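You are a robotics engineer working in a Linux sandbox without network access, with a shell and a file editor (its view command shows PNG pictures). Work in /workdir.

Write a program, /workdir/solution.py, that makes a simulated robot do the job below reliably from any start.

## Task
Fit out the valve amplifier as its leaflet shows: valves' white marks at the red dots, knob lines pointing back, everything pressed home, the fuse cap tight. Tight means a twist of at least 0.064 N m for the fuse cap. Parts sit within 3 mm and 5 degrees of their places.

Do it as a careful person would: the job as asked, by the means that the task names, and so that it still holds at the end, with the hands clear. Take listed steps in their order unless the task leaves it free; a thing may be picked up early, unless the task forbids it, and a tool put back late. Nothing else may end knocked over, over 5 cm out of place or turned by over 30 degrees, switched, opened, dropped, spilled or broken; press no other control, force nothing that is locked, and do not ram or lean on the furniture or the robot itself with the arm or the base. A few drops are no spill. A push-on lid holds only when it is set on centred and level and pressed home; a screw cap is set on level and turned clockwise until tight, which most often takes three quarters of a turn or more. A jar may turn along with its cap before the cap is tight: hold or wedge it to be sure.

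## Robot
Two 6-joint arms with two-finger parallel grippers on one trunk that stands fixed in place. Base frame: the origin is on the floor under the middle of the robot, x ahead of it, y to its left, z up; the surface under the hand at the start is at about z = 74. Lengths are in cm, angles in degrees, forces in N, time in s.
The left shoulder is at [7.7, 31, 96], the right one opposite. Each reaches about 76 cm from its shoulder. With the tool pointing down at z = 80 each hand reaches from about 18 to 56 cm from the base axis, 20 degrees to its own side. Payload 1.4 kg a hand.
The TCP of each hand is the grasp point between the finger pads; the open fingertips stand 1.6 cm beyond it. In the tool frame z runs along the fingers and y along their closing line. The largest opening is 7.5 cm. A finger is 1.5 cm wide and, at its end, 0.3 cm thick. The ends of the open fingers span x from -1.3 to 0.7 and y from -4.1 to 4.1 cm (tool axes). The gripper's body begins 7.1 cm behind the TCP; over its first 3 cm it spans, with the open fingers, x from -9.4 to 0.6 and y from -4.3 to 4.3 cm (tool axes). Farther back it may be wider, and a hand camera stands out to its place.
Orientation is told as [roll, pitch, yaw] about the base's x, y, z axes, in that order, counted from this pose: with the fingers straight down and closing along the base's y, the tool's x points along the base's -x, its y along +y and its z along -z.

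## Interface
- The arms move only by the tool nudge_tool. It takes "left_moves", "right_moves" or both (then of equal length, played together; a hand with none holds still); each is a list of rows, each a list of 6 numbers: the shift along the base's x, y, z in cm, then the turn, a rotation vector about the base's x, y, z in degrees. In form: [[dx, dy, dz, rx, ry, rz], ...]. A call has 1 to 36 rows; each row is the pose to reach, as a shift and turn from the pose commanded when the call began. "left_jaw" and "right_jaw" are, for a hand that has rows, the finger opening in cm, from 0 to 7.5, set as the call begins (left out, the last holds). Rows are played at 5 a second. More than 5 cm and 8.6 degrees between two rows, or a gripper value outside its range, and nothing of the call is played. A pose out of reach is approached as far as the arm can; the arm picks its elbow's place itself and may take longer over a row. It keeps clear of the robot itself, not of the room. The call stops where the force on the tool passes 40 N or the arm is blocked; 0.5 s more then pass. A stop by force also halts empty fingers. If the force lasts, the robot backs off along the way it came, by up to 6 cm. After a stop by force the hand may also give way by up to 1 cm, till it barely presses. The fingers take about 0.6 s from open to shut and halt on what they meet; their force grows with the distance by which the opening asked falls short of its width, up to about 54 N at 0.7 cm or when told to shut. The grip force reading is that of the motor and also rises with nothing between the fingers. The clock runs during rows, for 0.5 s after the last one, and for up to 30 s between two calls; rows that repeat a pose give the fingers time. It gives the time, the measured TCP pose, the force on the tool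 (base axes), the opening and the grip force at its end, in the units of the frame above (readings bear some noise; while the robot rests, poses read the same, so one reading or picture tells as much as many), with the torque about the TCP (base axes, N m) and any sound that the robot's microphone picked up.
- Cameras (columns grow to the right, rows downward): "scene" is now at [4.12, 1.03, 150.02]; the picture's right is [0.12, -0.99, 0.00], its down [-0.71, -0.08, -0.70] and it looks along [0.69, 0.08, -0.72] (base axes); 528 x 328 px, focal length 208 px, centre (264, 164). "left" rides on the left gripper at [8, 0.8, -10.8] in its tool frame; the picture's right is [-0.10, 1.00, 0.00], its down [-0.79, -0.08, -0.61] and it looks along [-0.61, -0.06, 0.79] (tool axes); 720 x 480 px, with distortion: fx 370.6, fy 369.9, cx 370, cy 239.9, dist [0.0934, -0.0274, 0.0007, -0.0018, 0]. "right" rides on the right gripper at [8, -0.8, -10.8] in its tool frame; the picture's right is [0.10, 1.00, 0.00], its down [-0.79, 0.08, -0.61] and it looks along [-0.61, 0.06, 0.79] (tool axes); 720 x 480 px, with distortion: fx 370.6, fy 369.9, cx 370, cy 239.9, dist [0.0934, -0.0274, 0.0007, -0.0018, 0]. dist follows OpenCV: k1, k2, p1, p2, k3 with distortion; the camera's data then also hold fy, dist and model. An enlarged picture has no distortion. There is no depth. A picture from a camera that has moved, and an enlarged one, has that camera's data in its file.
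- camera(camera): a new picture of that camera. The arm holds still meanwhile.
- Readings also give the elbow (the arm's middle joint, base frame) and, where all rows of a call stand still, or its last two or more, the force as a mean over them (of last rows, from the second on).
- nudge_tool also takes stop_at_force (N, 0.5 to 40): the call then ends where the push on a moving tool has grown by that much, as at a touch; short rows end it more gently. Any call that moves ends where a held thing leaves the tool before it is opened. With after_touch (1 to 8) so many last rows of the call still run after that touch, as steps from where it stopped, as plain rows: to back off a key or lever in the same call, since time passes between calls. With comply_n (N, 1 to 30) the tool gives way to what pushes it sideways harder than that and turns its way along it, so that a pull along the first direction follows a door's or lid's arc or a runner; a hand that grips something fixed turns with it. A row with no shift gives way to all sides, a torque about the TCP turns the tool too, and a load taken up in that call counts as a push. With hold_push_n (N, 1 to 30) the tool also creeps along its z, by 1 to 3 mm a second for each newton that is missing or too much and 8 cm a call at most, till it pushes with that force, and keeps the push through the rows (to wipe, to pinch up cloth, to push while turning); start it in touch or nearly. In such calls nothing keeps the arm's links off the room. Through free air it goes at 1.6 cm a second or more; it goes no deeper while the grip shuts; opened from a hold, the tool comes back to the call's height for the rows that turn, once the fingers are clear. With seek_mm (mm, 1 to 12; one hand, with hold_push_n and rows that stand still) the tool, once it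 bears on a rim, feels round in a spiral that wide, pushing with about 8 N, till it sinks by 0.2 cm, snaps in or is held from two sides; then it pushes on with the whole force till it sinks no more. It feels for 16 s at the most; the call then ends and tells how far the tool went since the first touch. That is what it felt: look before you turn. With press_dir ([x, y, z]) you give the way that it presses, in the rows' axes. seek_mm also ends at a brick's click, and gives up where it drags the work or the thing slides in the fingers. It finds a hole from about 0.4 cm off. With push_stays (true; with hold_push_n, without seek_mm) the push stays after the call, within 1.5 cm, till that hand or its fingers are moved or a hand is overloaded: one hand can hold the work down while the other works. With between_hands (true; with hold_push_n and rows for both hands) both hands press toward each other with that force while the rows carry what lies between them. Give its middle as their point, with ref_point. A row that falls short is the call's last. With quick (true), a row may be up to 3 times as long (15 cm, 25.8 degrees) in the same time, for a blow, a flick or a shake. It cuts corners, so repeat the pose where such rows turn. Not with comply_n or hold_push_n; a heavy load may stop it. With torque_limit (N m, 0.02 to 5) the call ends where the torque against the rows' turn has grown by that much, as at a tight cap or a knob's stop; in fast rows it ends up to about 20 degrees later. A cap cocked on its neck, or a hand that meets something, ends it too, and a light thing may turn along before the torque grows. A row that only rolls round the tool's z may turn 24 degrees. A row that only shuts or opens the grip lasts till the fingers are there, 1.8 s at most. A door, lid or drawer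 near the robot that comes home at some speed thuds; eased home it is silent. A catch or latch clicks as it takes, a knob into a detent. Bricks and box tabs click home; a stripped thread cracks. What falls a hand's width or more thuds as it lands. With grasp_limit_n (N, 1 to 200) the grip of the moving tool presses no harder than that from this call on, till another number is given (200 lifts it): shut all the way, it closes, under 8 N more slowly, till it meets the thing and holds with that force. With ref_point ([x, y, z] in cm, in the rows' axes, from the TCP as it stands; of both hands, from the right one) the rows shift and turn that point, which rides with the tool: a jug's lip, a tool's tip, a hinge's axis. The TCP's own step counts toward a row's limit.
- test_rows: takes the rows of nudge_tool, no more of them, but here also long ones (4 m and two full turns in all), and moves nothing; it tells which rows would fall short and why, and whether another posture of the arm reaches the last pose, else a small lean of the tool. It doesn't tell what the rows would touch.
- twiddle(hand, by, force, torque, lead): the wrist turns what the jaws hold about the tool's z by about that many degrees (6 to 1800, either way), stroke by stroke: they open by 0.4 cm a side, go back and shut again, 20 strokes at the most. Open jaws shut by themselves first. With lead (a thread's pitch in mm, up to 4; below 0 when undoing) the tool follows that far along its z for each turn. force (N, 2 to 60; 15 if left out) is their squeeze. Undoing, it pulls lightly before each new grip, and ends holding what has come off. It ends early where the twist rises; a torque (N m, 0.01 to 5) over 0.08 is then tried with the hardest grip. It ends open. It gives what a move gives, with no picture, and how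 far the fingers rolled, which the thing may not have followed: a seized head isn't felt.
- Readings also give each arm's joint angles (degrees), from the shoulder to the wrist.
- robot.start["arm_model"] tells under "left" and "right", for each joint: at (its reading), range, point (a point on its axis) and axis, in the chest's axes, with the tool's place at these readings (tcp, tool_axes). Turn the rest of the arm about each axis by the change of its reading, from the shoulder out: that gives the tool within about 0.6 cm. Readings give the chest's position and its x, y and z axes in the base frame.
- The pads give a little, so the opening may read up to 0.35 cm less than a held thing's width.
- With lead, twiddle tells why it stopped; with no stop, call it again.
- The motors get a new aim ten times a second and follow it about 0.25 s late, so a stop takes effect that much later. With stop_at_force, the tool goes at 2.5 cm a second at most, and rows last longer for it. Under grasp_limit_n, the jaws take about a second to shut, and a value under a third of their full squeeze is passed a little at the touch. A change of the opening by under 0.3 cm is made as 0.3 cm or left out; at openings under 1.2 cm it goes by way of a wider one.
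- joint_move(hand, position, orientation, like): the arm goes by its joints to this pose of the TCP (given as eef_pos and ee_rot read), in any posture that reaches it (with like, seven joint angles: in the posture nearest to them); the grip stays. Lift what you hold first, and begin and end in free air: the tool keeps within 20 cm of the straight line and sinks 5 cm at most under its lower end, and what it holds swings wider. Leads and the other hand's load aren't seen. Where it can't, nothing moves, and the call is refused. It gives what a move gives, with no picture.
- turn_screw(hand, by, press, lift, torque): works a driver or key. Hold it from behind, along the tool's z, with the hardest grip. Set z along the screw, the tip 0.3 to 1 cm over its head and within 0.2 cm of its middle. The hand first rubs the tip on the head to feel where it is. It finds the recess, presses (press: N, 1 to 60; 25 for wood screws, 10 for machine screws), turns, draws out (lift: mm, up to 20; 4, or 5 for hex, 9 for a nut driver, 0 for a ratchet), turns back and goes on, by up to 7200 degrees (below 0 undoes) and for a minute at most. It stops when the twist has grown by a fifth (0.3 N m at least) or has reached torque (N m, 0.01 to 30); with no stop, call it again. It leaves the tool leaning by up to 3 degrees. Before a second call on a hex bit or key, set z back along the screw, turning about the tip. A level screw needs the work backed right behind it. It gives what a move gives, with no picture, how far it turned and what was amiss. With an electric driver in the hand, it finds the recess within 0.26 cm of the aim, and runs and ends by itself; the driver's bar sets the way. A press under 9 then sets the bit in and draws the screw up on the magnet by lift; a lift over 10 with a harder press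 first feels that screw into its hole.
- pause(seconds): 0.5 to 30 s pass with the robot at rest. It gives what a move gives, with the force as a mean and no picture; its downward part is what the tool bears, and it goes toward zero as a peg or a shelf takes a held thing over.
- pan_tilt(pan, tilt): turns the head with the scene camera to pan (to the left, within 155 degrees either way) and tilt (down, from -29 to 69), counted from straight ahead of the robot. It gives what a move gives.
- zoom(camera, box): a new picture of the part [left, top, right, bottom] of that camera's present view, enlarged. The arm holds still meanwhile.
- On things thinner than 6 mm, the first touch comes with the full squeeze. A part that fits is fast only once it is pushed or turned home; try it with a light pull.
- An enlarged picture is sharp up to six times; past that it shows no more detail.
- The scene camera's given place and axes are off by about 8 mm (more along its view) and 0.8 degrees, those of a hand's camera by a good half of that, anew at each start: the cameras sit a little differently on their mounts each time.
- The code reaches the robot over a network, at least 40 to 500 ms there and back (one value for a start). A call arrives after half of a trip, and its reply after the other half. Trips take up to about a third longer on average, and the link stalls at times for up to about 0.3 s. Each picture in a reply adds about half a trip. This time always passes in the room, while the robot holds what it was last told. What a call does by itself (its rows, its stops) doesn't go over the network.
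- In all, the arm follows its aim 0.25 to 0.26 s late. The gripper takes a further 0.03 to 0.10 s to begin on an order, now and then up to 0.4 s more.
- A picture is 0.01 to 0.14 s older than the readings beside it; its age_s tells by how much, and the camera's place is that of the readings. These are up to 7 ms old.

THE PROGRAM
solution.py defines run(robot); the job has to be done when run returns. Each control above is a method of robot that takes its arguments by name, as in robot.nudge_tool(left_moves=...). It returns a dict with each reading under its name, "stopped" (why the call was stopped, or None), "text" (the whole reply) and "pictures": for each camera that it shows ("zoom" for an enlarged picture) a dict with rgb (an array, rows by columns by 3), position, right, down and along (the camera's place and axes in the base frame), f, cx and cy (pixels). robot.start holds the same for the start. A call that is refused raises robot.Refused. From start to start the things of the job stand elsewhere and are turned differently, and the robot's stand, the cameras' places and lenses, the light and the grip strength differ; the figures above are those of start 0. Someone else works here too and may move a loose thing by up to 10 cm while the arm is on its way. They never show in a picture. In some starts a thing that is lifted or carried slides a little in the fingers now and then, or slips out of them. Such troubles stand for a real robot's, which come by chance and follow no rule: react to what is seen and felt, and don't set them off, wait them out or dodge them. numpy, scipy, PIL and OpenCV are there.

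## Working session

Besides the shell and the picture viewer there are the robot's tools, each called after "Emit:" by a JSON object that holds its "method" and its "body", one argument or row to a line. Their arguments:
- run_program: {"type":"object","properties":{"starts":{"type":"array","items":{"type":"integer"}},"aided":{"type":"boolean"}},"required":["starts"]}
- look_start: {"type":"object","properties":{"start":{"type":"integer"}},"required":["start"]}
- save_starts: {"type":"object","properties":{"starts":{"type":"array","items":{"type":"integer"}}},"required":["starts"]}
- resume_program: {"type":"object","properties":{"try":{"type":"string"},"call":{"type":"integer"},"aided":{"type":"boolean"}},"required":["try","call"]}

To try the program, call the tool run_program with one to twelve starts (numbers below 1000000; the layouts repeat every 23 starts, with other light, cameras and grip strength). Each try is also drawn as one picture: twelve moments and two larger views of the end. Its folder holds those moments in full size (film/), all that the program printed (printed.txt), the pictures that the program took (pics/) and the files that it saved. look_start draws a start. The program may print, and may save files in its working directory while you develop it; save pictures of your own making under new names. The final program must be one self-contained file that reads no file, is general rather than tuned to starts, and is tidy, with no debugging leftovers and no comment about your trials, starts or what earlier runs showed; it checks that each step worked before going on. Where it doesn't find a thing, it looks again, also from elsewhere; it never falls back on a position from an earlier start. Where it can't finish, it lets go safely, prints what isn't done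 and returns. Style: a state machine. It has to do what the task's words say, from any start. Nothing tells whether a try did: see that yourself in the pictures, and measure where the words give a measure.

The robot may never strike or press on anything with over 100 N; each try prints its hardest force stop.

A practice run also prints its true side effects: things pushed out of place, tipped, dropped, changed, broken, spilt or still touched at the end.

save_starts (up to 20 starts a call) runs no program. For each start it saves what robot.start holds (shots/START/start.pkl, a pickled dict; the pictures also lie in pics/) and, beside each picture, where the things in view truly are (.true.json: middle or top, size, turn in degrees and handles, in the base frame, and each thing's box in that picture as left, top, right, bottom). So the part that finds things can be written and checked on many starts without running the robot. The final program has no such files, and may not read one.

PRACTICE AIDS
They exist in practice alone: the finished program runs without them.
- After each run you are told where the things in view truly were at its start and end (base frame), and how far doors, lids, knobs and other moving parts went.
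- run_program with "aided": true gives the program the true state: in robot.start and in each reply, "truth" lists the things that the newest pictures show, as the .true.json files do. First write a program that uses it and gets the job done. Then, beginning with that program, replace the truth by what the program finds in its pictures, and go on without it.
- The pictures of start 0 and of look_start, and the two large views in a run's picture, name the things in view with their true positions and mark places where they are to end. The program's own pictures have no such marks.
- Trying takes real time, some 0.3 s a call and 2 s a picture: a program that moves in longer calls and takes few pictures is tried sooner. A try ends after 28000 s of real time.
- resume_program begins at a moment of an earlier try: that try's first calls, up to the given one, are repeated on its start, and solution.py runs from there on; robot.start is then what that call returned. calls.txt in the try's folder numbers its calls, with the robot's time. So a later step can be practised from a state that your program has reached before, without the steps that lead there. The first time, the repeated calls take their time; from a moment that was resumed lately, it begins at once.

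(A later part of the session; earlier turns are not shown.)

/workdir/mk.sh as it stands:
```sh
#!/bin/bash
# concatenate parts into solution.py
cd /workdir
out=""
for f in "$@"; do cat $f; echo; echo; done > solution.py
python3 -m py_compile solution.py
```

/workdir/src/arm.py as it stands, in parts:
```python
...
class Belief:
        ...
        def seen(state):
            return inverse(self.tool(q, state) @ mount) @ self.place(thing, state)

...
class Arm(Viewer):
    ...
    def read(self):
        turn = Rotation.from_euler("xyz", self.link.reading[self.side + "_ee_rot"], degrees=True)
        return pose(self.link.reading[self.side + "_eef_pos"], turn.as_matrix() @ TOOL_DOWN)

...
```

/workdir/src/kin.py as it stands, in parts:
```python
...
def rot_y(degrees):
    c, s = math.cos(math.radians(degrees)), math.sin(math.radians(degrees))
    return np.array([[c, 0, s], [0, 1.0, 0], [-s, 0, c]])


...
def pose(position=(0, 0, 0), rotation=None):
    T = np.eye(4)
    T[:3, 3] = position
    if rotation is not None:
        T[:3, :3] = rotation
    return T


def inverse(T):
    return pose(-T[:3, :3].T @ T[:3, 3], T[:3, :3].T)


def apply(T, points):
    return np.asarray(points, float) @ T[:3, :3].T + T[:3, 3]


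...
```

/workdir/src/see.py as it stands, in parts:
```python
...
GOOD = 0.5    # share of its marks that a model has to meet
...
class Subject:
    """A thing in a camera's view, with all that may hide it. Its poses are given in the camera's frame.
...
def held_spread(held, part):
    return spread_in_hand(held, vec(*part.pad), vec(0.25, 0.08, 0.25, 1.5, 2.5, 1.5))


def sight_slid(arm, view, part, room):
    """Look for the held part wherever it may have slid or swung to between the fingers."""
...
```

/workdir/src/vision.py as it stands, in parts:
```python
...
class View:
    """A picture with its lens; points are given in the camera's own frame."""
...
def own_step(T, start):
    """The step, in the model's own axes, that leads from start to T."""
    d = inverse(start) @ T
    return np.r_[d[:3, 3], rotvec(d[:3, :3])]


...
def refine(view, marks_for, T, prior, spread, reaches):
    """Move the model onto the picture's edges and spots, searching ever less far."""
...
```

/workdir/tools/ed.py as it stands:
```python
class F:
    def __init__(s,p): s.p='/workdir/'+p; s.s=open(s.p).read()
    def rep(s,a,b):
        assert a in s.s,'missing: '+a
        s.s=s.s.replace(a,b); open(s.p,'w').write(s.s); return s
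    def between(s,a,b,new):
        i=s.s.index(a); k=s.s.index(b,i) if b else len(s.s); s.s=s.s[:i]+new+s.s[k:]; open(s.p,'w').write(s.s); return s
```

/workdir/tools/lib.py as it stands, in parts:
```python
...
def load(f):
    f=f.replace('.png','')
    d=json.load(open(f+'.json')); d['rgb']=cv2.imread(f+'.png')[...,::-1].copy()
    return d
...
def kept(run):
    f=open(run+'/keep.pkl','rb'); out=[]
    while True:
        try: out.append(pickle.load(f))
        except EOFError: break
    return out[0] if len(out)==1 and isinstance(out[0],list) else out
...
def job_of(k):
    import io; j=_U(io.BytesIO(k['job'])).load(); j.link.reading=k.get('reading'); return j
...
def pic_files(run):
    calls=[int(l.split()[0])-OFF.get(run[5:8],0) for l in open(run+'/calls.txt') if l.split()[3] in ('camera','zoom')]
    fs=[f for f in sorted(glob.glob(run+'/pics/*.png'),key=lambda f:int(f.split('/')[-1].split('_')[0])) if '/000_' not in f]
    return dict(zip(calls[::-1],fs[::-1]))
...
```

```bash
cd /workdir && cat /tmp/a.py; cat exp/dbg.py; cat exp/f1.py; cat tools/lib.py; cat tools/brief.sh; cat b.sh
```

```text
exec(open('/workdir/tools/lib.py').read())
for run in sorted(glob.glob('runs/034*')):
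    F=pic_files(run); K=kept(run); seen={}
    for k in K:
        if k['kind']!='held' or k['ns'][0]-1 not in F: continue
        seen[k['name']]=seen.get(k['name'],0)+1
        if seen[k['name']]>3: continue
        j=job_of(k); arm=j.arms[k['side']=='right']; part=j.part; v=View(load(F[k['ns'][0]-1])); out=[]
        if v.focal[0]>400: continue
        h0=arm.held; t=time.time()
        for d in (0,0.7,1.5):
            if d>part.body.top-part.grip_height+1: continue
            arm.held=h0@pose((0,0,d)); fit=sight_slid(arm,v,part,j.room); s=own_step(arm.held,h0)
            out.append('%.2f/%d %+.2f'%(fit.support,fit.count,s[2])+('' if np.linalg.norm(s[3:5])<4 else ' SW'))
        print(run[-2:],k['ns'][0],k['name'],'|'.join(out),'%.1fs'%((time.time()-t)/len(out)))
import pickle, time, traceback, copy, base64
np.set_printoptions(precision=2,suppress=True,linewidth=220)
LOGF=open('log.txt','w'); KEEPF=open('keep.pkl','wb'); JOB=[None]; LAST={}
def log(*a): print(*a,file=LOGF,flush=True)
def keep(**k): pickle.dump(k,KEEPF); KEEPF.flush()
def ncall(): return JOB[0].link.robot._n-1+globals().get('OFFSET',0)
def truth_of(part):
    j=JOB[0]; c=[t for t in j.link.reading.get('truth') or [] if part is not None and t['name']==TRUE_NAME.get(part.name,part.name)]
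    at=(j.arm.tool@j.arm.held)[:3,3] if j.arm is not None and j.arm.held is not None and part is j.part else part.place[:3,3] if part is not None and part.place is not None else 0
    return min(c,key=lambda t:np.linalg.norm(vec(*t['centre'])-at)) if c else None
def tstr(t): return '' if t is None else 'T%s/%g/%g'%(tuple(t['centre']),t['yaw']+90,t['tilt'])
def snapshot(j):
    robot=j.link.robot; reading=j.link.reading; j.link.robot=j.link.reading=None; rgb=[a.lens.rgb for a in j.arms+[j.head]]
    for a in j.arms+[j.head]: a.lens.rgb=None
    first=j.__dict__.pop('prepare',None); b=freeze(j)
    j.link.robot,j.link.reading=robot,reading
    for a,r in zip(j.arms+[j.head],rgb): a.lens.rgb=r
    return b
class _P(pickle.Pickler):
    def persistent_id(s,o): return o.__name__ if isinstance(o,type) and globals().get(o.__name__) is o and (o.__name__=='Plan' or o.__module__ not in ('builtins','collections')) and not o.__module__.startswith(('numpy','scipy')) else None
class _U(pickle.Unpickler):
    def persistent_load(s,n): return globals()[n]
def freeze(o):
    import io; f=io.BytesIO(); _P(f,4).dump(o); return f.getvalue()
def thaw(b):
    import io; return _U(io.BytesIO(b)).load()
_call=Link.call
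def call(s,name,**k):
    r=_call(s,name,**k); j=JOB[0]; a=j.arm if j else None
    extra=[l for l in r['text'].split('\n') if l.startswith('heard') or 'short' in l]
    if a is not None and (j.verbose or extra or r['stopped']):
        rows=k.get(a.side+'_moves'); cmd=stepped(a.command,np.array(rows[-1])) if rows else a.command; qc=a.kinematics.solve(cmd)
        where='off=%s'%j.offset()[[0,1,2,3,4,5]] if a.held is not None else 'p=%s'%a.tool[:3,3]
        log(f"   #{ncall()} {name[:5]}{len(rows or [])} t={r['time']:.0f} {where} tr={None if qc is None else qc-a.joints} Fz={a.force[2]:.0f} Mz={r[a.side+'_torque'][2]} o={a.opening}/{r[a.side+'_finger_force']}",tstr(truth_of(j.part)),r['stopped'] or '',*extra)
    return r
Link.call=call
_vinit=View.__init__
def vinit(s,p): _vinit(s,p); s.n=ncall() if JOB[0] else -1
View.__init__=vinit
def _wrap(f,kind):
    def g(arm,view,thing,room,*a,**k):
        views=[view]
        j=JOB[0]; before=arm.tool; held=arm.held; place=thing.place; t=time.process_time(); snap=snapshot(j)
        fit=f(arm,view,thing,room,*a,**k)
        keep(kind=kind,name=thing.name,ns=[v.n for v in views],side=arm.side,job=snap,reading={k:v for k,v in j.link.reading.items() if k not in('pictures',)},T=fit.T,support=fit.support,count=fit.count)
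        more=''
        if kind in('held','slid'): more='dheld=%s'%own_step(arm.held,held)
        elif thing is not room.amplifier: more='at=%s %.0f d=%s %s'%(thing.place[:3,3],rotvec(thing.place[:3,:3])[2],difference(thing.place,place)[[0,1,2,5]],tstr(truth_of(thing)))
        if fit.count>8 or thing is not room.amplifier: log(f'  #{views[-1].n} {kind} {thing.name} {fit.support:.2f}/{fit.count} dtool={difference(arm.tool,before)}',more,'off=%s'%j.offset() if arm.held is not None else '','%.1fs'%(time.process_time()-t))
        return fit
    return g
sight=_wrap(sight,'sight'); sight_held=_wrap(sight_held,'held'); sight_slid=_wrap(sight_slid,'slid')
_hul=Job.height_under_load
def hul(j,f):
    snap=snapshot(j); h=_hul(j,f); keep(kind='load',name='amplifier',n=ncall(),job=snap,h=h); log(f'  #{ncall()} height {h:.2f} read {j.offset()[2]:.2f} at {f} N',tstr(truth_of(j.part))); return h
Job.height_under_load=hul
class Halt(BaseException): pass
STATES='prepare find_amplifier survey search choose inspect approach reach grasp lift set_aside carry align insert press lower set_on screw regrip release check recover finish'.split()+globals().get('MORE_STATES',[])
def _state(name):
    f=getattr(Job,name)
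    def g(j):
        p=j.plan
        log(f"[{ncall()}] {name} {j.part and j.part.name} t={j.link.reading['time']:.0f} cpu={time.process_time():.0f}",(p.arm.side,p.lean,p.pick_heading,p.seat_heading,round(float(p.cost),1),None if p.spot is None else p.spot[:2,3]) if name=='approach' else '')
        keep(kind='state',name=name,part=j.part and j.part.name,n=ncall(),job=snapshot(j))
        if globals().get('UNTIL') and UNTIL(j,name): raise Halt()
        try: return f(j)
        except (Trouble,j.link.robot.Refused) as e: log('TROUBLE',name,j.part and j.part.name,repr(e)); raise
    g.__name__=name; setattr(Job,name,g)
for _n in STATES: _state(_n)
def drive(j,first=None):
    JOB[0]=j
    if first: j.prepare=getattr(j,first)
    try: j.run()
    except Halt: pass
    except Exception: log(traceback.format_exc()); print(traceback.format_exc()[-600:])
_seated=sight_seated
def sight_seated(arm,view,part,room):
    snap=snapshot(JOB[0]); fit,off=_seated(arm,view,part,room)
    keep(kind='seated',name=part.name,ns=[view.n],side=arm.side,job=snap,reading={k:v for k,v in JOB[0].link.reading.items() if k!='pictures'},T=fit.T,support=fit.support,count=fit.count)
    log(f'  #{view.n} seated {part.name} {fit.support:.2f}/{fit.count} off={off}',tstr(truth_of(part))); return fit,off
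def resumed(robot,blob):
    j=thaw(base64.b64decode(blob)); j.link.robot,j.link.reading,j.link.sounds=robot,robot.start,[]; JOB[0]=j; return j
Job.verbose=True

SEEN={}
def note_truth(r):
    for t in r.get('truth') or []:
        if JOB[0] and JOB[0].part is None: SEEN[(t['name'],tuple(t['centre']))]=t
_pic=Viewer.picture
def pic(s):
    r=s.link.robot.camera(camera=s.name); note_truth(r); return View(r['pictures'][s.name])
Viewer.picture=pic
_oinit=Outlook.__init__
def oinit(s,viewer,view,room):
    _oinit(s,viewer,view,room); keep(kind='outlook',name=viewer.name,n=view.n,job=snapshot(JOB[0]),reading={k:v for k,v in JOB[0].link.reading.items() if k!='pictures'}); log(f'  #{view.n} outlook {viewer.name} eye={s.eye}')
Outlook.__init__=oinit
_meas=Outlook.measure
def meas(s,thing,guess,view,doubt):
    t=time.process_time(); f=_meas(s,thing,guess,view,doubt)
    keep(kind='measure',name=thing.name,n=view.n,o=s.view.n,viewer=s.viewer.name,guess=guess,doubt=doubt,T=f.fit.T,support=f.fit.support,count=f.fit.count,place=f.place,likeness=f.likeness,job=snapshot(JOB[0]))
    log(f'  #{view.n} measure {thing.name} guess={guess[:2,3]} -> {f.place[:2,3]} {bearing(f.place[:3,0]):.0f}{"*" if f.turn_seen else ""} s={f.fit.support:.2f}/{f.fit.count} like={f.likeness:.2f} m={f.match} {time.process_time()-t:.1f}s')
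    return f
Outlook.measure=meas
def compare(j):
    room=j.room; T=list(SEEN.values()); keep(kind='truth',truth=T)
    a=[t for t in T if t['name']=='valve amplifier']
    if not a or room.amplifier.place is None: return
    A=pose((*a[0]['centre'][:2],74),rot_z(a[0]['yaw']+90))@pose((-.2,.1,0)); W=A@inverse(room.amplifier.place)
    log('CMP amp',own_step(room.amplifier.place,A)[[0,1,5]])
    for th in room.blocks+room.parts:
        c=[t for t in T if t['name']==TRUE_NAME.get(th.name,th.name)]
        if th.place is None: log('CMP',th.name,'MISSING',[t['centre'] for t in c]); continue
        P=W@th.place
        if not c: log('CMP',th.name,'no truth',P[:2,3]); continue
        t=min(c,key=lambda t:np.linalg.norm(P[:2,3]-t['centre'][:2]))
        log('CMP',th.name,P[:2,3]-t['centre'][:2],('%.0f%s'%(wrap(bearing(P[:3,0])-t['yaw']-90),'' if th.turn_seen or th.angular else '?')) if th.badge or th.angular else '')
def run(robot):
    j=Job(robot); JOB[0]=j; drive(j)
import sys,json,glob,pickle,os,time
from scipy import optimize
os.chdir('/workdir')
for f in ('kin','vision','model','parts','arm','plan','see','find','job'): exec(compile(open('src/%s.py'%f).read(),'src/%s.py'%f,'exec'))
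exec(open('exp/aid.py').read())
np.set_printoptions(precision=2,suppress=True,linewidth=200)
class FakeRobot:
    def __init__(s,n): s.start=pickle.load(open('shots/%d/start.pkl'%n,'rb'))
def all_truth(n):
    out={}
    for m in (n,n+23):
        for f in glob.glob('shots/%d/pics/*.true.json'%m):
            d=json.load(open(f))
            for t in (d if isinstance(d,list) else d.get('things',d)): out[(t['name'],tuple(t['centre']))]=t
    return list(out.values())
def load(f):
    f=f.replace('.png','')
    d=json.load(open(f+'.json')); d['rgb']=cv2.imread(f+'.png')[...,::-1].copy()
    return d
def show(name,im): cv2.imwrite('/workdir/view/'+name+'.png',np.ascontiguousarray(im[...,::-1]) if im.ndim==3 else im)
s_=open('tools/shape.py').read(); exec(s_[s_.index('def draw'):])
def kept(run):
    f=open(run+'/keep.pkl','rb'); out=[]
    while True:
        try: out.append(pickle.load(f))
        except EOFError: break
    return out[0] if len(out)==1 and isinstance(out[0],list) else out
class _U(pickle.Unpickler):
    def persistent_load(s,n): return globals()[n]
def job_of(k):
    import io; j=_U(io.BytesIO(k['job'])).load(); j.link.reading=k.get('reading'); return j
def views_of(run,k):
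    f=pic_files(run); return [View(load(f[n])) for n in k['ns']]
def view_of(run,k):
    return View(load(pic_files(run)[k['n']]))
OFF={'021':113}
def pic_files(run):
    calls=[int(l.split()[0])-OFF.get(run[5:8],0) for l in open(run+'/calls.txt') if l.split()[3] in ('camera','zoom')]
    fs=[f for f in sorted(glob.glob(run+'/pics/*.png'),key=lambda f:int(f.split('/')[-1].split('_')[0])) if '/000_' not in f]
    return dict(zip(calls[::-1],fs[::-1]))
def run_truth(run):
    out={}
    for k in kept(run):
        for t in k.get('truth') or []: out[(t['name'],tuple(t['centre']))]=t
    return list(out.values())
def find_run(s):
    a=s.split(':'); return sorted(glob.glob('runs/%s_start%s'%(a[0],a[1] if len(a)>1 else '*')))[0]
def fresh(j):
    for p,f in zip(j.room.parts,parts_in_order()):
        k={a:getattr(p,a) for a in ('place','fitted')}; p.__dict__.clear(); p.__dict__.update(f.__dict__); p.__dict__.update(k)
    return j
#!/bin/bash
# brief.sh RUNDIR [pattern]
grep -E "height|^\[.*(approach|inspect|recover|set_aside)|TROUBLE|Traceback|heard|stopped|seated|short${2:+|$2}" $1/log.txt | sed -e 's/ tr=\[[^]]*\]//; s/stopped in row [0-9]* ([a-z]* hand): //; s/; the commanded pose is now the measured one//; s/ cpu=[0-9]*//; s/  */ /g; s/ off=\[[^]]*\] Fz/ Fz/' | cut -c1-${W:-150}
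#!/bin/bash
cd /workdir; ./mk.sh src/{kin,vision,model,parts,arm,plan,see,find,job}.py exp/{aid,dbg}.py "$@"
```

```bash
cd /workdir && cat > /tmp/a2.py <<'E'
exec(open('/workdir/tools/lib.py').read())
for run in sorted(glob.glob('runs/034*')):
    F=pic_files(run); K=kept(run); seen={}
    for k in K:
        if k['kind']!='held' or k['ns'][0]-1 not in F or k['name']!='shield': continue
        seen[k['name']]=seen.get(k['name'],0)+1
        if seen[k['name']]>1: continue
        j=job_of(k); arm=j.arms[k['side']=='right']; part=j.part; v=View(load(F[k['ns'][0]-1])); out=[]
        if v.focal[0]>400: continue
        subject=Subject(part, inverse(arm.mount) @ arm.held, arm, j.room)
        print(run,k['ns'],apply(inverse(arm.held), part.pad))
        for slide in 0.3*np.arange(-10,8):
            held=arm.held@pose((0,0,slide)); start=inverse(arm.mount)@held
            fit = refine(v, subject.marks, start, start, held_spread(held, part), (0.2, 0.12, 0.07, 0.05))
            s=own_step(arm.mount@fit.T,arm.held)
            out.append('%+.1f>%+.2f:%.2f/%d'%(slide,s[2],fit.support,fit.count))
        print(' '.join(out))
E
python3 /tmp/a2.py
```

```text
runs/034_start46 [276] [-0.05  0.01  7.4 ]
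-3.0>-3.02:0.44/156 -2.7>-2.66:0.48/156 -2.4>-2.36:0.50/157 -2.1>-2.05:0.52/157 -1.8>-1.74:0.49/156 -1.5>-1.47:0.51/157 -1.2>-1.15:0.48/158 -0.9>-0.86:0.50/159 -0.6>-0.57:0.59/159 -0.3>-0.30:0.78/160 +0.0>-0.02:0.94/162 +0.3>+0.32:0.53/165 +0.6>+0.56:0.53/170 +0.9>+0.92:0.55/166 +1.2>+1.13:0.79/170 +1.5>+1.49:0.57/110 +1.8>+1.79:0.54/108 +2.1>+2.06:0.62/91
runs/034_start50 [253] [-0.08  0.01  7.39]
-3.0>-3.01:0.42/159 -2.7>-2.74:0.46/161 -2.4>-2.36:0.46/159 -2.1>-2.00:0.45/159 -1.8>-1.75:0.46/161 -1.5>-1.46:0.46/160 -1.2>-1.15:0.50/160 -0.9>-0.87:0.54/161 -0.6>-0.55:0.59/160 -0.3>-0.24:0.68/162 +0.0>+0.02:0.96/166 +0.3>+0.23:0.57/169 +0.6>+0.60:0.48/166 +0.9>+0.88:0.62/163 +1.2>+1.19:0.47/160 +1.5>+1.51:0.46/157 +1.8>+1.72:0.77/154 +2.1>+2.09:0.40/139
runs/034_start53 [249] [-0.02  0.    7.61]
-3.0>-3.04:0.37/164 -2.7>-2.65:0.39/164 -2.4>-2.38:0.39/164 -2.1>-2.14:0.41/163 -1.8>-1.79:0.39/165 -1.5>-1.46:0.42/168 -1.2>-1.16:0.42/168 -0.9>-0.96:0.43/168 -0.6>-0.56:0.47/168 -0.3>-0.23:0.68/174 +0.0>-0.01:0.85/178 +0.3>+0.27:0.56/176 +0.6>+0.59:0.53/172 +0.9>+0.83:0.62/170 +1.2>+1.18:0.38/155 +1.5>+1.42:0.49/115 +1.8>+1.73:0.52/113 +2.1>+2.07:0.47/108
runs/034_start57 [262] [ 0.05 -0.    7.48]
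-3.0>-3.07:0.45/179 -2.7>-2.73:0.49/180 -2.4>-2.44:0.49/179 -2.1>-2.21:0.56/176 -1.8>-1.83:0.83/182 -1.5>-1.61:0.46/178 -1.2>-1.23:0.49/182 -0.9>-0.96:0.41/180 -0.6>-0.62:0.39/180 -0.3>-0.31:0.38/174 +0.0>+0.01:0.37/174 +0.3>+0.31:0.39/171 +0.6>+0.60:0.39/168 +0.9>+0.84:0.36/164 +1.2>+1.21:0.36/162 +1.5>+1.42:0.34/160 +1.8>+1.68:0.41/156 +2.1>+2.12:0.35/120
runs/034_start67 [293] [-0.01  0.    7.55]
-3.0>-3.05:0.37/177 -2.7>-2.81:0.39/176 -2.4>-2.31:0.38/179 -2.1>-2.03:0.41/178 -1.8>-1.74:0.40/178 -1.5>-1.43:0.41/181 -1.2>-1.19:0.38/188 -0.9>-0.93:0.45/186 -0.6>-0.55:0.52/181 -0.3>-0.28:0.62/178 +0.0>+0.01:0.90/176 +0.3>+0.26:0.49/170 +0.6>+0.61:0.45/170 +0.9>+0.91:0.41/168 +1.2>+1.24:0.35/164 +1.5>+1.42:0.49/162 +1.8>+1.81:0.39/133 +2.1>+2.12:0.43/107
```

```bash
cd /workdir && python3 - <<'E'
exec(open('tools/ed.py').read())
F('src/see.py').between('def sight_slid','def sight_held','''def sight_slid(arm, view, part, room):
    """Look for the held part wherever it may have slid or swung to between the fingers."""
    subject, pad = Subject(part, inverse(arm.mount) @ arm.held, arm, room), pose(part.pad)
    gripped = apply(inverse(arm.held), part.pad)[2]
    slides = [slide for slide in np.arange(-3.0, 1.0, 0.15) if 0 < gripped - slide < part.body.top + 1.2]

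    def trial(slide, swing):
        held = pad @ pose(rotation=rot_y(swing)) @ inverse(pad) @ arm.held @ pose((0, 0, slide))
        start = inverse(arm.mount) @ held
        fit = refine(view, subject.marks, start, start, held_spread(held, part), (0.2, 0.12, 0.07, 0.05))
        return fit.support * min(1.0, fit.count / 50) - 0.1 * (slide != 0) - 0.1 * (swing != 0), fit

    trials = [trial(0, 0)]
    for enough, swings, stride in ((0.75, (0,), 1), (0.5, (-20, -10, 10, 20), 2)):
        if max(score for score, _ in trials) < enough:
            trials += [trial(slide, swing) for slide in slides[::stride] for swing in swings]
    score, fit = max(trials, key=lambda trial: trial[0])
    if fit is not trials[0][1] and fit.support > GOOD:
        arm.held = arm.mount @ fit.T
    return fit


''')
E
sed -n '/^def sight_slid/,/^def sight_held/p' src/see.py | tail -5; sed -i 's/for d in (0,0.7,1.5):/for d in (0,0.68,1.43):/' /tmp/a.py; time python3 /tmp/a.py > /tmp/a.out; wc -l /tmp/a.out; awk '{print}' /tmp/a.out | cut -c1-100 | head -130
```

```text
        arm.held = arm.mount @ fit.T
    return fit


def sight_held(arm, view, part, room):
120 /tmp/a.out
46 44 rectifier 0.73/378 +0.00|0.73/378 +0.09|0.73/378 +0.09 1.1s
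46 48 rectifier 0.70/377 +0.00|0.70/378 -0.00|0.70/378 -0.00 1.0s
46 66 rectifier 0.68/353 +0.00|0.66/361 -0.01|0.61/378 -0.02 1.0s
46 90 output R 0.77/402 +0.00|0.78/402 +0.03|0.78/402 +0.03 0.7s
46 95 output R 0.68/406 +0.00|0.70/403 -0.05|0.70/403 -0.05 1.0s
46 106 output R 0.71/377 +0.00|0.70/389 -0.05|0.68/405 -0.05 1.0s
46 132 output L 0.76/430 +0.00|0.79/430 +0.10|0.79/430 +0.10 0.7s
46 138 output L 0.68/430 +0.00|0.68/429 -0.04|0.68/429 -0.04 1.0s
46 149 output L 0.72/395 +0.00|0.67/412 +0.10|0.65/428 +0.10 1.0s
46 179 driver 0.78/383 +0.00|0.78/383 -0.02|0.78/383 -0.02 0.7s
46 185 driver 0.78/383 +0.00|0.78/383 -0.02|0.78/383 -0.02 0.7s
46 212 driver 0.80/358 +0.00|0.78/381 -0.00|0.78/381 -0.00 0.6s
46 276 shield 0.94/162 +0.00|0.94/162 -0.02|0.94/162 -0.02 0.4s
46 280 shield 0.89/162 +0.00|0.89/162 -0.03|0.89/162 -0.03 0.4s
46 290 shield 0.94/162 +0.00|0.94/162 -0.03|0.94/162 -0.03 0.4s
46 328 fuse 0.73/123 +0.13|0.74/122 +0.13|0.74/122 +0.13 0.5s
46 334 fuse 0.84/125 +0.00|0.84/126 +0.00|0.84/126 +0.00 0.4s
46 372 fuse cap 0.97/66 +0.00|0.97/66 -0.03|0.97/66 -0.03 0.2s
46 377 fuse cap 0.95/66 +0.00|0.95/66 -0.00|0.95/66 -0.00 0.2s
46 538 small knob 0.90/143 +0.00|0.90/143 -0.04|0.90/143 -0.04 0.3s
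46 544 small knob 0.88/142 +0.00|0.88/142 -0.01|0.88/142 -0.01 0.3s
46 560 small knob 0.85/144 +0.00|0.85/144 +0.01|0.85/144 +0.01 0.3s
46 587 large knob 0.98/225 +0.00|0.98/225 +0.05|0.98/225 +0.05 0.4s
46 593 large knob 0.98/224 +0.00|0.98/225 -0.00|0.98/225 -0.00 0.3s
46 602 large knob 0.93/225 +0.00|0.94/225 +0.01|0.94/225 +0.01 0.3s
50 41 rectifier 0.57/395 +0.00|0.63/397 +0.03|0.63/397 +0.03 1.0s
50 47 rectifier 0.67/396 +0.00|0.71/396 -0.04|0.71/396 -0.04 1.0s
50 73 rectifier 0.35/358 +0.00|0.47/375 +0.68|0.45/396 +1.43 2.9s
50 96 output R 0.43/407 +0.00|0.36/409 +0.68|0.51/429 +0.33 SW 3.0s
50 100 output R 0.67/409 +0.00|0.69/408 -0.04|0.69/408 -0.04 1.0s
50 123 output R 0.69/382 +0.00|0.70/398 -0.07|0.69/411 -0.07 1.0s
50 149 output L 0.73/429 +0.00|0.73/429 -0.02|0.73/429 -0.02 1.0s
50 155 output L 0.70/430 +0.00|0.71/430 +0.03|0.71/430 +0.03 1.0s
50 170 output L 0.63/396 +0.00|0.68/413 +0.06|0.67/429 +0.06 0.9s
50 202 driver 0.69/381 +0.00|0.73/380 -0.03|0.73/380 -0.03 0.9s
50 208 driver 0.78/380 +0.00|0.80/380 -0.02|0.80/380 -0.02 0.6s
50 221 driver 0.76/341 +0.00|0.73/360 +0.03|0.69/380 +0.03 0.6s
50 253 shield 0.96/166 +0.00|0.96/166 +0.02|0.96/166 +0.02 0.4s
50 259 shield 0.96/166 +0.00|0.96/166 -0.03|0.96/166 -0.03 0.4s
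50 272 shield 0.94/167 +0.00|0.94/167 -0.03|0.94/167 -0.03 0.4s
50 316 fuse 0.84/113 +0.00|0.84/113 +0.03|0.84/113 +0.03 0.3s
50 322 fuse 0.85/114 +0.00|0.85/114 +0.06|0.85/114 +0.06 0.3s
50 362 fuse cap 0.88/64 +0.00|0.88/64 +0.01|0.88/64 +0.01 0.2s
50 365 fuse cap 0.87/64 +0.00|0.87/64 -0.01|0.87/64 -0.01 0.2s
50 479 small knob 0.88/139 +0.00|0.88/139 -0.02|0.88/139 -0.02 0.3s
50 484 small knob 0.89/139 +0.00|0.89/140 -0.00|0.89/140 -0.00 0.3s
50 494 small knob 0.76/142 +0.00|0.76/143 +0.02|0.76/143 +0.02 0.3s
50 518 large knob 0.92/233 +0.00|0.92/233 +0.02|0.92/233 +0.02 0.3s
50 524 large knob 0.92/233 +0.00|0.92/233 +0.01|0.92/233 +0.01 0.4s
50 533 large knob 0.88/233 +0.00|0.88/234 +0.02|0.88/234 +0.02 0.4s
53 45 rectifier 0.64/384 +0.00|0.63/385 +0.03|0.63/385 +0.03 0.9s
53 49 rectifier 0.67/383 +0.00|0.67/383 -0.02|0.67/383 -0.02 0.9s
53 64 rectifier 0.58/358 +0.00|0.57/370 +0.08|0.54/386 +0.08 2.2s
53 88 output R 0.58/410 +0.00|0.58/410 -0.01|0.58/410 -0.01 2.2s
53 94 output R 0.58/414 +0.00|0.59/415 +0.08|0.59/415 +0.08 2.2s
53 121 output R 0.59/381 +0.00|0.59/398 -0.07|0.58/412 -0.07 2.2s
53 145 output L 0.66/418 +0.00|0.66/419 +0.09|0.66/419 +0.09 0.9s
53 151 output L 0.68/420 +0.00|0.67/429 +0.06|0.67/429 +0.06 0.9s
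53 163 output L 0.62/387 +0.00|0.60/403 +0.00|0.58/419 +0.00 2.1s
53 195 driver 0.70/384 +0.00|0.71/384 +0.01|0.71/384 +0.01 0.8s
53 200 driver 0.63/384 +0.00|0.63/384 -0.01|0.63/384 -0.01 0.9s
53 217 driver 0.67/346 +0.00|0.62/368 +0.01|0.60/384 +0.01 1.5s
53 249 shield 0.85/178 +0.00|0.85/178 -0.01|0.85/178 -0.01 0.4s
53 255 shield 0.87/177 +0.00|0.88/177 -0.03|0.88/177 -0.03 0.4s
53 267 shield 0.92/178 +0.00|0.92/178 -0.03|0.92/178 -0.03 0.4s
53 305 fuse 0.75/120 +0.00|0.75/120 +0.09|0.75/120 +0.09 0.4s
53 308 fuse 0.69/119 +0.00|0.70/119 +0.00|0.70/119 +0.00 0.4s
53 339 fuse cap 0.94/63 +0.00|0.94/63 +0.02|0.94/63 +0.02 0.2s
53 343 fuse cap 0.85/63 +0.00|0.85/63 -0.01|0.85/63 -0.01 0.2s
53 503 small knob 0.88/145 +0.00|0.88/145 -0.02|0.88/145 -0.02 0.3s
53 509 small knob 0.87/141 +0.00|0.87/141 -0.01|0.87/141 -0.01 0.3s
53 521 small knob 0.77/142 +0.00|0.77/141 -0.03|0.77/141 -0.03 0.3s
53 551 large knob 0.97/220 +0.00|0.97/220 +0.02|0.97/220 +0.02 0.3s
53 555 large knob 0.99/220 +0.00|0.99/220 +0.02|0.99/220 +0.02 0.3s
53 568 large knob 0.99/219 +0.00|0.99/219 +0.03|0.99/219 +0.03 0.3s
57 99 rectifier 0.66/375 +0.00|0.66/375 +0.11|0.66/375 +0.11 0.9s
57 104 rectifier 0.60/376 +0.00|0.63/375 +0.01|0.63/375 +0.01 0.9s
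57 113 rectifier 0.66/354 +0.00|0.63/358 -0.21|0.61/370 -0.21 0.9s
57 144 output R 0.63/373 +0.00|0.63/373 +0.02|0.63/373 +0.02 1.0s
57 148 output R 0.62/373 +0.00|0.61/373 +0.01|0.61/373 +0.01 0.9s
57 157 output R 0.68/369 +0.00|0.69/369 +0.08|0.68/375 +0.09 1.0s
57 184 output L 0.68/378 +0.00|0.69/377 +0.05|0.69/377 +0.05 1.0s
57 188 output L 0.61/378 +0.00|0.61/377 -0.02|0.61/377 -0.02 0.9s
57 202 output L 0.59/361 +0.00|0.64/370 -0.06|0.63/381 -0.06 0.9s
57 224 driver 0.61/340 +0.00|0.63/339 +0.06|0.63/339 +0.06 0.8s
57 229 driver 0.66/340 +0.00|0.66/340 +0.10|0.66/340 +0.10 0.8s
57 238 driver 0.67/320 +0.00|0.67/327 +0.06|0.66/342 +0.07 0.8s
57 262 shield 0.83/182 -1.83|0.83/182 -1.83|0.54/78 +2.23 0.9s
57 268 shield 0.83/182 -1.95|0.83/182 -1.95|0.55/76 +2.21 0.9s
57 281 shield 0.92/182 -1.98|0.92/182 -1.98|0.66/76 +2.21 0.6s
57 541 fuse 0.67/118 +0.00|0.60/87 +0.68|0.67/119 +0.03 0.4s
57 546 fuse 0.67/119 +0.00|0.67/119 -0.05|0.67/119 -0.05 0.4s
57 583 fuse cap 0.89/63 +0.00|0.89/63 +0.02|0.89/63 +0.02 0.2s
57 589 fuse cap 0.85/64 +0.00|0.85/64 -0.01|0.85/64 -0.01 0.2s
57 782 small knob 0.86/147 +0.00|0.86/147 -0.08|0.86/147 -0.08 0.3s
57 786 small knob 0.84/147 +0.00|0.84/147 -0.04|0.84/147 -0.04 0.3s
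57 794 small knob 0.75/145 +0.00|0.75/146 -0.04|0.75/146 -0.04 0.4s
57 821 large knob 0.97/224 +0.00|0.97/224 +0.01|0.97/224 +0.01 0.3s
57 826 large knob 0.94/222 +0.00|0.94/222 +0.01|0.94/222 +0.01 0.3s
57 834 large knob 0.95/223 +0.00|0.95/223 -0.02|0.95/223 -0.02 0.3s
67 56 rectifier 0.55/383 +0.00|0.56/383 +0.05|0.56/383 +0.05 2.1s
67 62 rectifier 0.72/386 +0.00|0.71/386 -0.00|0.71/386 -0.00 0.9s
67 77 rectifier 0.72/363 +0.00|0.70/374 +0.04|0.69/386 +0.04 0.9s
67 116 output R 0.62/389 +0.00|0.63/389 +0.02|0.63/389 +0.02 0.9s
67 120 output R 0.68/388 +0.00|0.75/389 -0.05|0.75/389 -0.05 1.0s
67 129 output R 0.70/367 +0.00|0.70/374 -0.02|0.68/390 -0.02 0.9s
67 169 output L 0.70/382 +0.00|0.71/381 +0.06|0.71/381 +0.06 1.0s
67 173 output L 0.59/382 +0.00|0.66/384 -0.18|0.66/384 -0.18 0.9s
67 186 output L 0.67/368 +0.00|0.66/373 -0.06|0.65/384 -0.06 0.9s
67 231 driver 0.65/340 +0.00|0.67/341 +0.08|0.67/341 +0.08 0.9s
67 237 driver 0.66/339 +0.00|0.69/340 +0.04|0.69/340 +0.04 0.8s
67 249 driver 0.66/314 +0.00|0.68/328 -0.02|0.66/344 -0.02 0.9s
67 293 shield 0.90/176 +0.00|0.90/176 +0.01|0.90/176 +0.01 0.4s
67 298 shield 0.88/176 +0.00|0.88/176 -0.01|0.88/176 -0.01 0.4s
67 310 shield 0.97/176 +0.00|0.97/176 -0.01|0.97/176 -0.01 0.4s
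67 360 fuse 0.85/124 +0.00|0.85/124 +0.02|0.85/124 +0.02 0.3s
67 366 fuse 0.78/124 +0.00|0.78/124 +0.05|0.78/124 +0.05 0.3s
67 412 fuse cap 0.92/63 +0.00|0.92/63 +0.03|0.92/63 +0.03 0.2s
67 415 fuse cap 0.98/63 +0.00|0.98/63 -0.01|0.98/63 -0.01 0.2s
67 429 fuse cap 0.91/63 +0.00|0.93/63 -0.01|0.93/63 -0.01 0.2s
real	4m22.304s
user	4m22.143s
sys	0m0.272s
```

```bash
cd /workdir && cat tools/plans.py | head -40; time python3 tools/plans.py 0 10 11 21 2>&1 | cut -c1-170 | head -60
```

```text
exec(open('/workdir/tools/lib.py').read())
def layout_truth(n):
    T=all_truth(n)
    for r in glob.glob('runs/0[2-9]*_start*'):
        if int(r.split('start')[1])%23==n and int(r[5:8])>=28 and os.path.exists(r+'/keep.pkl'):
            T+=[t for k in kept(r) if k['kind']=='truth' for t in k['truth']]
    return list({(t['name'],tuple(t['centre'])):t for t in T}.values())
def setup(n):
    j=Job(FakeRobot(n)); room_from_truth(j.room,layout_truth(n),amp_of(n)); return j
if __name__=='__main__':
  if os.environ.get('X'): exec(os.environ['X'])
  for n in map(int,sys.argv[1:]):
    j=setup(n); out=[]; t=time.time()
    for p in j.room.parts:
        if p.place is None: out.append(p.name+' unknown')
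        else:
            t1=time.time(); pl=Planner(j.room,j.arms,p).best(); out.append(p.name[:3]+(' NONE' if pl is None else ' %s%d/%d/%d c%.1f'%(pl.arm.side[0],pl.lean,pl.pick_heading,pl.seat_heading,pl.cost)+('' if pl.spot is None else ' SPOT %s %.0f (%.0fs)'%(pl.spot[:2,3],bearing(pl.spot[:3,0]),time.time()-t1))))
        p.place=j.room.seat(p); p.holder=j.room.amplifier
    print(n,' | '.join(out),'%.0fs'%(time.time()-t))
0 rec r30/20/20 c0.8 | out r35/0/0 c1.6 | out r45/0/0 c3.0 | dri r50/10/10 c4.5 | shi l35/15/-10 c1.4 | fus l30/0/-20 c2.6 | fus l35/15/-20 c1.2 | sma r35/10/10 c1.3 | la
10 rec l35/-10/-10 c1.1 | out l30/-20/-20 c1.1 | out l40/0/0 c2.3 | dri l35/-50/-50 c2.2 | shi l25/-15/0 c0.7 | fus l25/-15/-10 c2.0 | fus l35/-15/-20 c2.1 | sma l30/30/3
11 rec r20/10/10 c0.7 | out r10/30/30 c1.7 | out r20/50/50 c1.2 | dri r30/20/20 c10.7 | shi r35/15/0 c1.5 | fus r25/0/0 c2.1 | fus r35/60/-10 c1.4 | sma r30/30/30 c2.4 | 
21 rec r25/0/0 c0.5 | out r25/-10/-10 c0.8 | out r35/0/0 c1.3 | dri r20/-10/-10 c1.1 | shi r30/45/0 c1.5 | fus r30/0/0 c2.8 | fus r35/105/-10 c1.6 | sma r-7/-34/-34 c2.2 
real	0m41.367s
user	0m41.453s
sys	0m0.054s
```

```bash
cd /workdir && time python3 tools/plans.py 1 2 3 4 5 6 7 8 9 12 13 14 15 16 17 18 19 20 22 > /tmp/plans.out 2>&1; grep -c NONE /tmp/plans.out; grep -E "NONE|unknown|c[1-9][0-9]\.|Error" /tmp/plans.out | cut -c1-300; ./b.sh exp/f1.py; cp -r src bak/src_038
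```

```text
0
5 rec r30/20/20 c0.9 | out r35/0/0 c1.5 | out r45/0/0 c3.2 | dri r50/10/10 c4.3 | shi l45/-30/-10 c2.4 | fus l30/0/-20 c2.5 | fuse cap unknown | sma r35/40/40 c1.4 | lar r35/10/10 c1.0 9s
15 rec r30/20/20 c0.9 | out r35/0/0 c1.6 | out r45/0/0 c3.3 | dri r50/10/10 c4.3 | shi l45/0/-10 c1.9 | fuse unknown | fuse cap unknown | sma r35/40/40 c1.5 | lar l40/-20/-20 c1.5 7s
19 rec r30/20/20 c1.0 | out r35/0/0 c1.5 | out r45/0/0 c3.5 | dri r50/10/10 c4.0 | shi l45/0/-10 c2.4 | fuse unknown | fus l35/15/-20 c1.0 | sma r35/40/40 c1.9 | lar r35/10/10 c1.2 7s
real	2m57.988s
user	2m57.841s
sys	0m0.088s
```

```bash
cd /workdir && wc -l solution.py && tail -3 solution.py && ls runs | tail -3
```

```text
2292 solution.py
    j=Job(robot); JOB[0]=j; drive(j)


035_start50
036_start50
037_start46
```

Emit:
{"method": "run_program", "body": {
  "starts": [79,90,80,70,71,72],
  "aided": true
}}

```text
start 79: the program ran to its end; ended at 652 s after 494 calls; force stops 0; side effects: none; picture: runs/038_start79/film.png
truly, at the start (base frame, cm): glass fuse middle [28.0, 55.9, 76.0], turned -26.0 degrees; small driver valve middle [61.1, 22.0, 79.0], turned -11.0 degrees; black output valve middle [57.0, 28.0, 79.9], turned -26.0 degrees; black output valve middle [67.0, 26.1, 79.9], turned -96.0 degrees; red rectifier valve middle [63.0, 32.0, 79.6], turned -76.0 degrees; valve shield middle [33.9, 60.6, 78.8], turned -31.0 degrees; large knob middle [18.6, 34.0, 74.9], turned -5.0 degrees; small knob middle [46.2, 9.8, 74.9], turned -61.0 degrees; valve amplifier middle [36.8, 39.6, 79.7], turned -45.0 degrees; fuse block middle [28.0, 55.9, 74.8], turned -26.0 degrees; valve block middle [62.0, 27.0, 75.0], turned -56.0 degrees
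truly, at the end (base frame, cm): small driver valve middle [59.5, -19.7, 75.5], turned 112.0 degrees; black output valve middle [38.8, 37.3, 84.9], turned -45.0 degrees; black output valve middle [34.7, 41.3, 84.9], turned -45.0 degrees; red rectifier valve middle [42.9, 33.2, 84.6], turned -45.0 degrees; valve shield middle [33.9, 60.6, 78.8], turned -31.0 degrees; large knob middle [18.6, 34.0, 74.9], turned -5.0 degrees; small knob middle [46.2, 9.8, 74.9], turned -61.0 degrees; white f key middle [8.3, 63.4, 74.8], turned -46.0 degrees; white high c key middle [4.5, 67.2, 74.8], turned -46.0 degrees; white d key middle [0.6, 71.1, 74.8], turned -47.0 degrees; fuse block middle [28.0, 55.9, 74.8], turned -26.0 degrees; white a key middle [-3.2, 74.9, 74.8], turned -47.0 degrees; valve amplifier middle [36.8, 39.6, 79.7], turned -45.0 degrees
driver: it does not go home
driver: it does not go home
driver: it does not go home
driver: it is not where it was
driver: its stripe is not to be seen
driver: its stripe is not to be seen
driver: its stripe is not to be seen
Not fitted: driver, shield, fuse, fuse cap, small knob, large knob

start 90: the program ran to its end; ended at 1067 s after 610 calls; force stops 0; side effects: none; picture: runs/038_start90/film.png
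truly, at the start (base frame, cm): small driver valve middle [27.2, -62.9, 79.0], turned -74.0 degrees; black output valve middle [30.7, -56.6, 79.9], turned -89.0 degrees; black output valve middle [33.5, -66.4, 79.9], turned -159.0 degrees; red rectifier valve middle [37.0, -60.1, 79.6], turned -139.0 degrees; valve shield middle [61.2, -37.2, 78.8], turned -132.0 degrees; fuse cap middle [37.2, -15.3, 75.1], turned -165.0 degrees; large knob middle [43.6, -14.6, 74.9], turned -117.0 degrees; small knob middle [12.1, -47.3, 74.9], turned -131.0 degrees; valve block middle [32.1, -61.5, 75.0], turned -119.0 degrees; valve amplifier middle [39.6, -36.8, 79.7], turned -135.0 degrees; black key middle [58.1, -10.0, 75.3], turned -134.0 degrees; amplifier leaflet middle [54.0, -68.9, 87.3], turned -137.0 degrees; white f key middle [63.4, -8.3, 74.8], turned -136.0 degrees
truly, at the end (base frame, cm): black output valve middle [37.3, -38.8, 84.9], turned -135.0 degrees; black output valve middle [41.4, -34.7, 84.9], turned -135.0 degrees; red rectifier valve middle [33.2, -42.9, 84.6], turned -135.0 degrees; valve shield middle [45.7, -30.4, 84.0], turned 167.0 degrees; fuse cap middle [29.3, -38.5, 81.6], turned 110.0 degrees; large knob middle [35.4, -32.5, 80.5], turned -135.0 degrees; small knob middle [39.7, -28.1, 80.4], turned -135.0 degrees; valve block middle [32.0, -61.5, 75.0], turned -119.0 degrees; valve amplifier middle [39.6, -36.8, 79.7], turned -135.0 degrees
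All parts are fitted.

start 80: the program ran to its end; ended at 869 s after 531 calls; force stops 1, the hardest at 40 N; side effects: none; picture: runs/038_start80/film.png
truly, at the start (base frame, cm): glass fuse middle [52.3, -23.9, 76.0], turned -112.0 degrees; black output valve middle [19.8, -43.6, 79.9], turned -111.0 degrees; red rectifier valve middle [24.4, -49.2, 79.6], turned -161.0 degrees; valve shield middle [61.6, -30.3, 78.8], turned -126.0 degrees; fuse cap middle [51.9, -15.2, 75.1], turned -129.0 degrees; large knob middle [41.4, -13.2, 74.9], turned -59.0 degrees; valve amplifier middle [39.6, -36.8, 79.7], turned -135.0 degrees; valve block middle [19.3, -48.7, 75.0], turned -141.0 degrees; fuse block middle [52.3, -23.9, 74.8], turned -112.0 degrees; amplifier leaflet middle [48.7, -63.6, 87.3], turned -136.0 degrees; black key middle [58.1, -10.0, 75.3], turned -134.0 degrees; white f key middle [63.4, -8.3, 74.8], turned -136.0 degrees; black key middle [66.5, -18.4, 75.3], turned -133.0 degrees
truly, at the end (base frame, cm): small driver valve middle [14.2, -48.1, 79.0], turned -96.0 degrees; black output valve middle [23.5, -48.7, 77.7], turned 54.0 degrees; black output valve middle [37.4, -38.8, 84.9], turned -135.0 degrees; red rectifier valve middle [33.2, -42.9, 84.6], turned -135.0 degrees; valve shield middle [61.6, -30.3, 78.8], turned -126.0 degrees; fuse cap middle [51.9, -15.2, 75.1], turned -129.0 degrees; large knob middle [41.4, -13.2, 74.9], turned -59.0 degrees; small knob middle [28.4, -55.1, 74.9], turned 172.0 degrees; valve block middle [19.3, -48.6, 75.0], turned -141.0 degrees; valve amplifier middle [39.6, -36.8, 79.7], turned -135.0 degrees; amplifier leaflet middle [48.7, -63.6, 87.3], turned -136.0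 degrees
output R: its stripe is not to be seen
output L: its stripe is not to be seen
output L: its stripe is not to be seen
output L: its stripe is not to be seen
output L: its stripe is not to be seen
output L: its stripe is not to be seen
output L: its stripe is not to be seen
output L: its stripe is not to be seen
Not fitted: output L, driver, shield, fuse, fuse cap, small knob, large knob

start 70: the program ran to its end; ended at 531 s after 452 calls; force stops 0; side effects: none; picture: runs/038_start70/film.png
truly, at the start (base frame, cm): glass fuse middle [51.3, 20.5, 76.0], turned -62.0 degrees; small driver valve middle [50.2, -24.6, 79.0], turned -49.0 degrees; black output valve middle [50.8, -17.4, 79.9], turned -64.0 degrees; black output valve middle [57.4, -25.1, 79.9], turned -134.0 degrees; red rectifier valve middle [57.9, -17.9, 79.6], turned -114.0 degrees; valve shield middle [61.9, 21.6, 78.8], turned -117.0 degrees; fuse cap middle [41.7, 20.7, 75.1], turned -99.0 degrees; large knob middle [39.9, 15.9, 74.9], turned -57.0 degrees; small knob middle [41.2, -31.3, 74.9], turned -162.0 degrees; fuse block middle [51.3, 20.5, 74.8], turned -62.0 degrees; valve amplifier middle [54.0, 2.0, 79.7], turned -90.0 degrees; black key middle [48.2, 34.0, 75.3], turned -89.0 degrees; white f key middle [50.7, 39.0, 74.8], turned -91.0 degrees; black key middle [60.0, 34.0, 75.3], turned -88.0 degrees
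truly, at the end (base frame, cm): glass fuse middle [51.3, 20.5, 76.0], turned -62.0 degrees; small driver valve middle [50.2, -24.6, 79.0], turned -49.0 degrees; black output valve middle [50.7, -17.4, 80.0], turned -64.0 degrees; black output valve middle [57.4, -25.1, 79.9], turned -134.0 degrees; red rectifier valve middle [47.7, -9.7, 81.0], turned -65.0 degrees; valve shield middle [61.9, 21.6, 78.8], turned -117.0 degrees; fuse cap middle [41.7, 20.7, 75.1], turned -99.0 degrees; large knob middle [39.9, 15.9, 74.9], turned -57.0 degrees; small knob middle [41.2, -31.3, 74.9], turned -162.0 degrees; black key middle [48.2, 34.0, 75.3], turned -89.0 degrees; white f key middle [50.7, 39.0, 74.8], turned -91.0 degrees; white high c key middle [50.7, 44.4, 74.8], turned -91.0 degrees; white d key middle [50.7, 49.8, 74.8], turned -92.0 degrees; white a key middle [50.7, 55.2, 74.8], turned -92.0 degrees; fuse block middle [51.3, 20.5, 74.8], turned -62.0 degrees; valve block middle [54.1, -21.2, 75.0], turned -94.0 degrees
rectifier: it is not on its seat
rectifier: its stripe is not to be seen
rectifier: its stripe is not to be seen
rectifier: its stripe is not to be seen
rectifier: its stripe is not to be seen
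rectifier: its stripe is not to be seen
rectifier: its stripe is not to be seen
Not fitted: rectifier, output R, output L, driver, shield, fuse, fuse cap, small knob, large knob

start 71: the program ran to its end; ended at 680 s after 538 calls; force stops 0; side effects: none; picture: runs/038_start71/film.png
truly, at the start (base frame, cm): small driver valve middle [46.5, -26.2, 79.0], turned -31.0 degrees; black output valve middle [44.8, -19.2, 79.9], turned -46.0 degrees; black output valve middle [53.5, -24.4, 79.9], turned -116.0 degrees; red rectifier valve middle [51.8, -17.4, 79.6], turned -96.0 degrees; valve shield middle [63.8, 21.8, 78.8], turned -102.0 degrees; fuse cap middle [37.4, 20.3, 75.1], turned -62.0 degrees; large knob middle [49.3, 20.7, 74.9], turned -29.0 degrees; small knob middle [56.8, -34.0, 74.9], turned -163.0 degrees; black key middle [48.2, 34.0, 75.3], turned -89.0 degrees; white high c key middle [50.7, 44.4, 74.8], turned -91.0 degrees; white f key middle [50.7, 39.0, 74.8], turned -91.0 degrees; white d key middle [50.7, 49.8, 74.8], turned -92.0 degrees; white a key middle [50.7, 55.2, 74.8], turned -92.0 degrees; black key middle [60.0, 34.0, 75.3], turned -88.0 degrees; fuse block middle [56.9, 21.5, 74.8], turned -117.0 degrees
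truly, at the end (base frame, cm): black output valve middle [53.8, -1.1, 84.9], turned -90.0 degrees; black output valve middle [53.8, 4.7, 84.9], turned -90.0 degrees; red rectifier valve middle [53.8, -6.9, 84.6], turned -90.0 degrees; valve shield middle [53.8, 10.8, 84.0], turned -111.0 degrees; fuse cap middle [48.0, -6.5, 81.6], turned -112.0 degrees; large knob middle [48.0, 2.0, 80.4], turned -91.0 degrees; small knob middle [48.0, 8.2, 80.4], turned -90.0 degrees; black key middle [48.2, 34.0, 75.3], turned -89.0 degrees; white f key middle [50.7, 39.0, 74.8], turned -91.0 degrees; white high c key middle [50.7, 44.4, 74.8], turned -91.0 degrees; white d key middle [50.7, 49.8, 74.8], turned -92.0 degrees; white a key middle [50.7, 55.2, 74.8], turned -92.0 degrees; valve block middle [49.0, -21.9, 75.0], turned -76.0 degrees; black key middle [60.0, 34.0, 75.3], turned -88.0 degrees
All parts are fitted.

start 72: the program ran to its end; ended at 721 s after 558 calls; force stops 0; side effects: none; picture: runs/038_start72/film.png
truly, at the start (base frame, cm): small driver valve middle [45.4, -24.7, 79.0], turned -53.0 degrees; black output valve middle [46.4, -17.5, 79.9], turned -68.0 degrees; black output valve middle [52.6, -25.6, 79.9], turned -138.0 degrees; red rectifier valve middle [53.5, -18.5, 79.6], turned -118.0 degrees; valve shield middle [61.5, 25.5, 78.8], turned -95.0 degrees; fuse cap middle [55.1, 27.5, 75.1], turned -61.0 degrees; large knob middle [43.8, 20.9, 74.9], turned -38.0 degrees; small knob middle [49.6, -35.7, 74.9], turned -164.0 degrees; black key middle [48.2, 34.0, 75.3], turned -89.0 degrees; white high c key middle [50.7, 44.4, 74.8], turned -91.0 degrees; white f key middle [50.7, 39.0, 74.8], turned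 -91.0 degrees; white d key middle [50.7, 49.8, 74.8], turned -92.0 degrees; white a key middle [50.7, 55.2, 74.8], turned -92.0 degrees; black key middle [60.0, 34.0, 75.3], turned -88.0 degrees; valve block middle [49.5, -21.6, 75.0], turned -98.0 degrees; fuse block middle [54.0, 21.7, 74.8], turned -86.0 degrees
truly, at the end (base frame, cm): black output valve middle [53.8, -1.1, 84.9], turned -90.0 degrees; black output valve middle [53.8, 4.7, 84.9], turned -90.0 degrees; red rectifier valve middle [53.8, -6.9, 84.6], turned -90.0 degrees; valve shield middle [53.8, 10.8, 84.0], turned -102.0 degrees; fuse cap middle [48.0, -6.5, 81.6], turned -66.0 degrees; large knob middle [48.0, 2.0, 80.4], turned -91.0 degrees; small knob middle [48.0, 8.2, 80.4], turned -90.0 degrees; black key middle [48.2, 34.0, 75.3], turned -89.0 degrees; white f key middle [50.7, 39.0, 74.8], turned -91.0 degrees; white high c key middle [50.7, 44.4, 74.8], turned -91.0 degrees; white d key middle [50.7, 49.8, 74.8], turned -92.0 degrees; white a key middle [50.7, 55.2, 74.8], turned -92.0 degrees; valve block middle [49.4, -21.6, 75.0], turned -98.0 degrees; fuse block middle [54.0, 21.9, 74.8], turned -86.0 degrees; black key middle [60.0, 34.0, 75.3], turned -88.0 degrees
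All parts are fitted.
```

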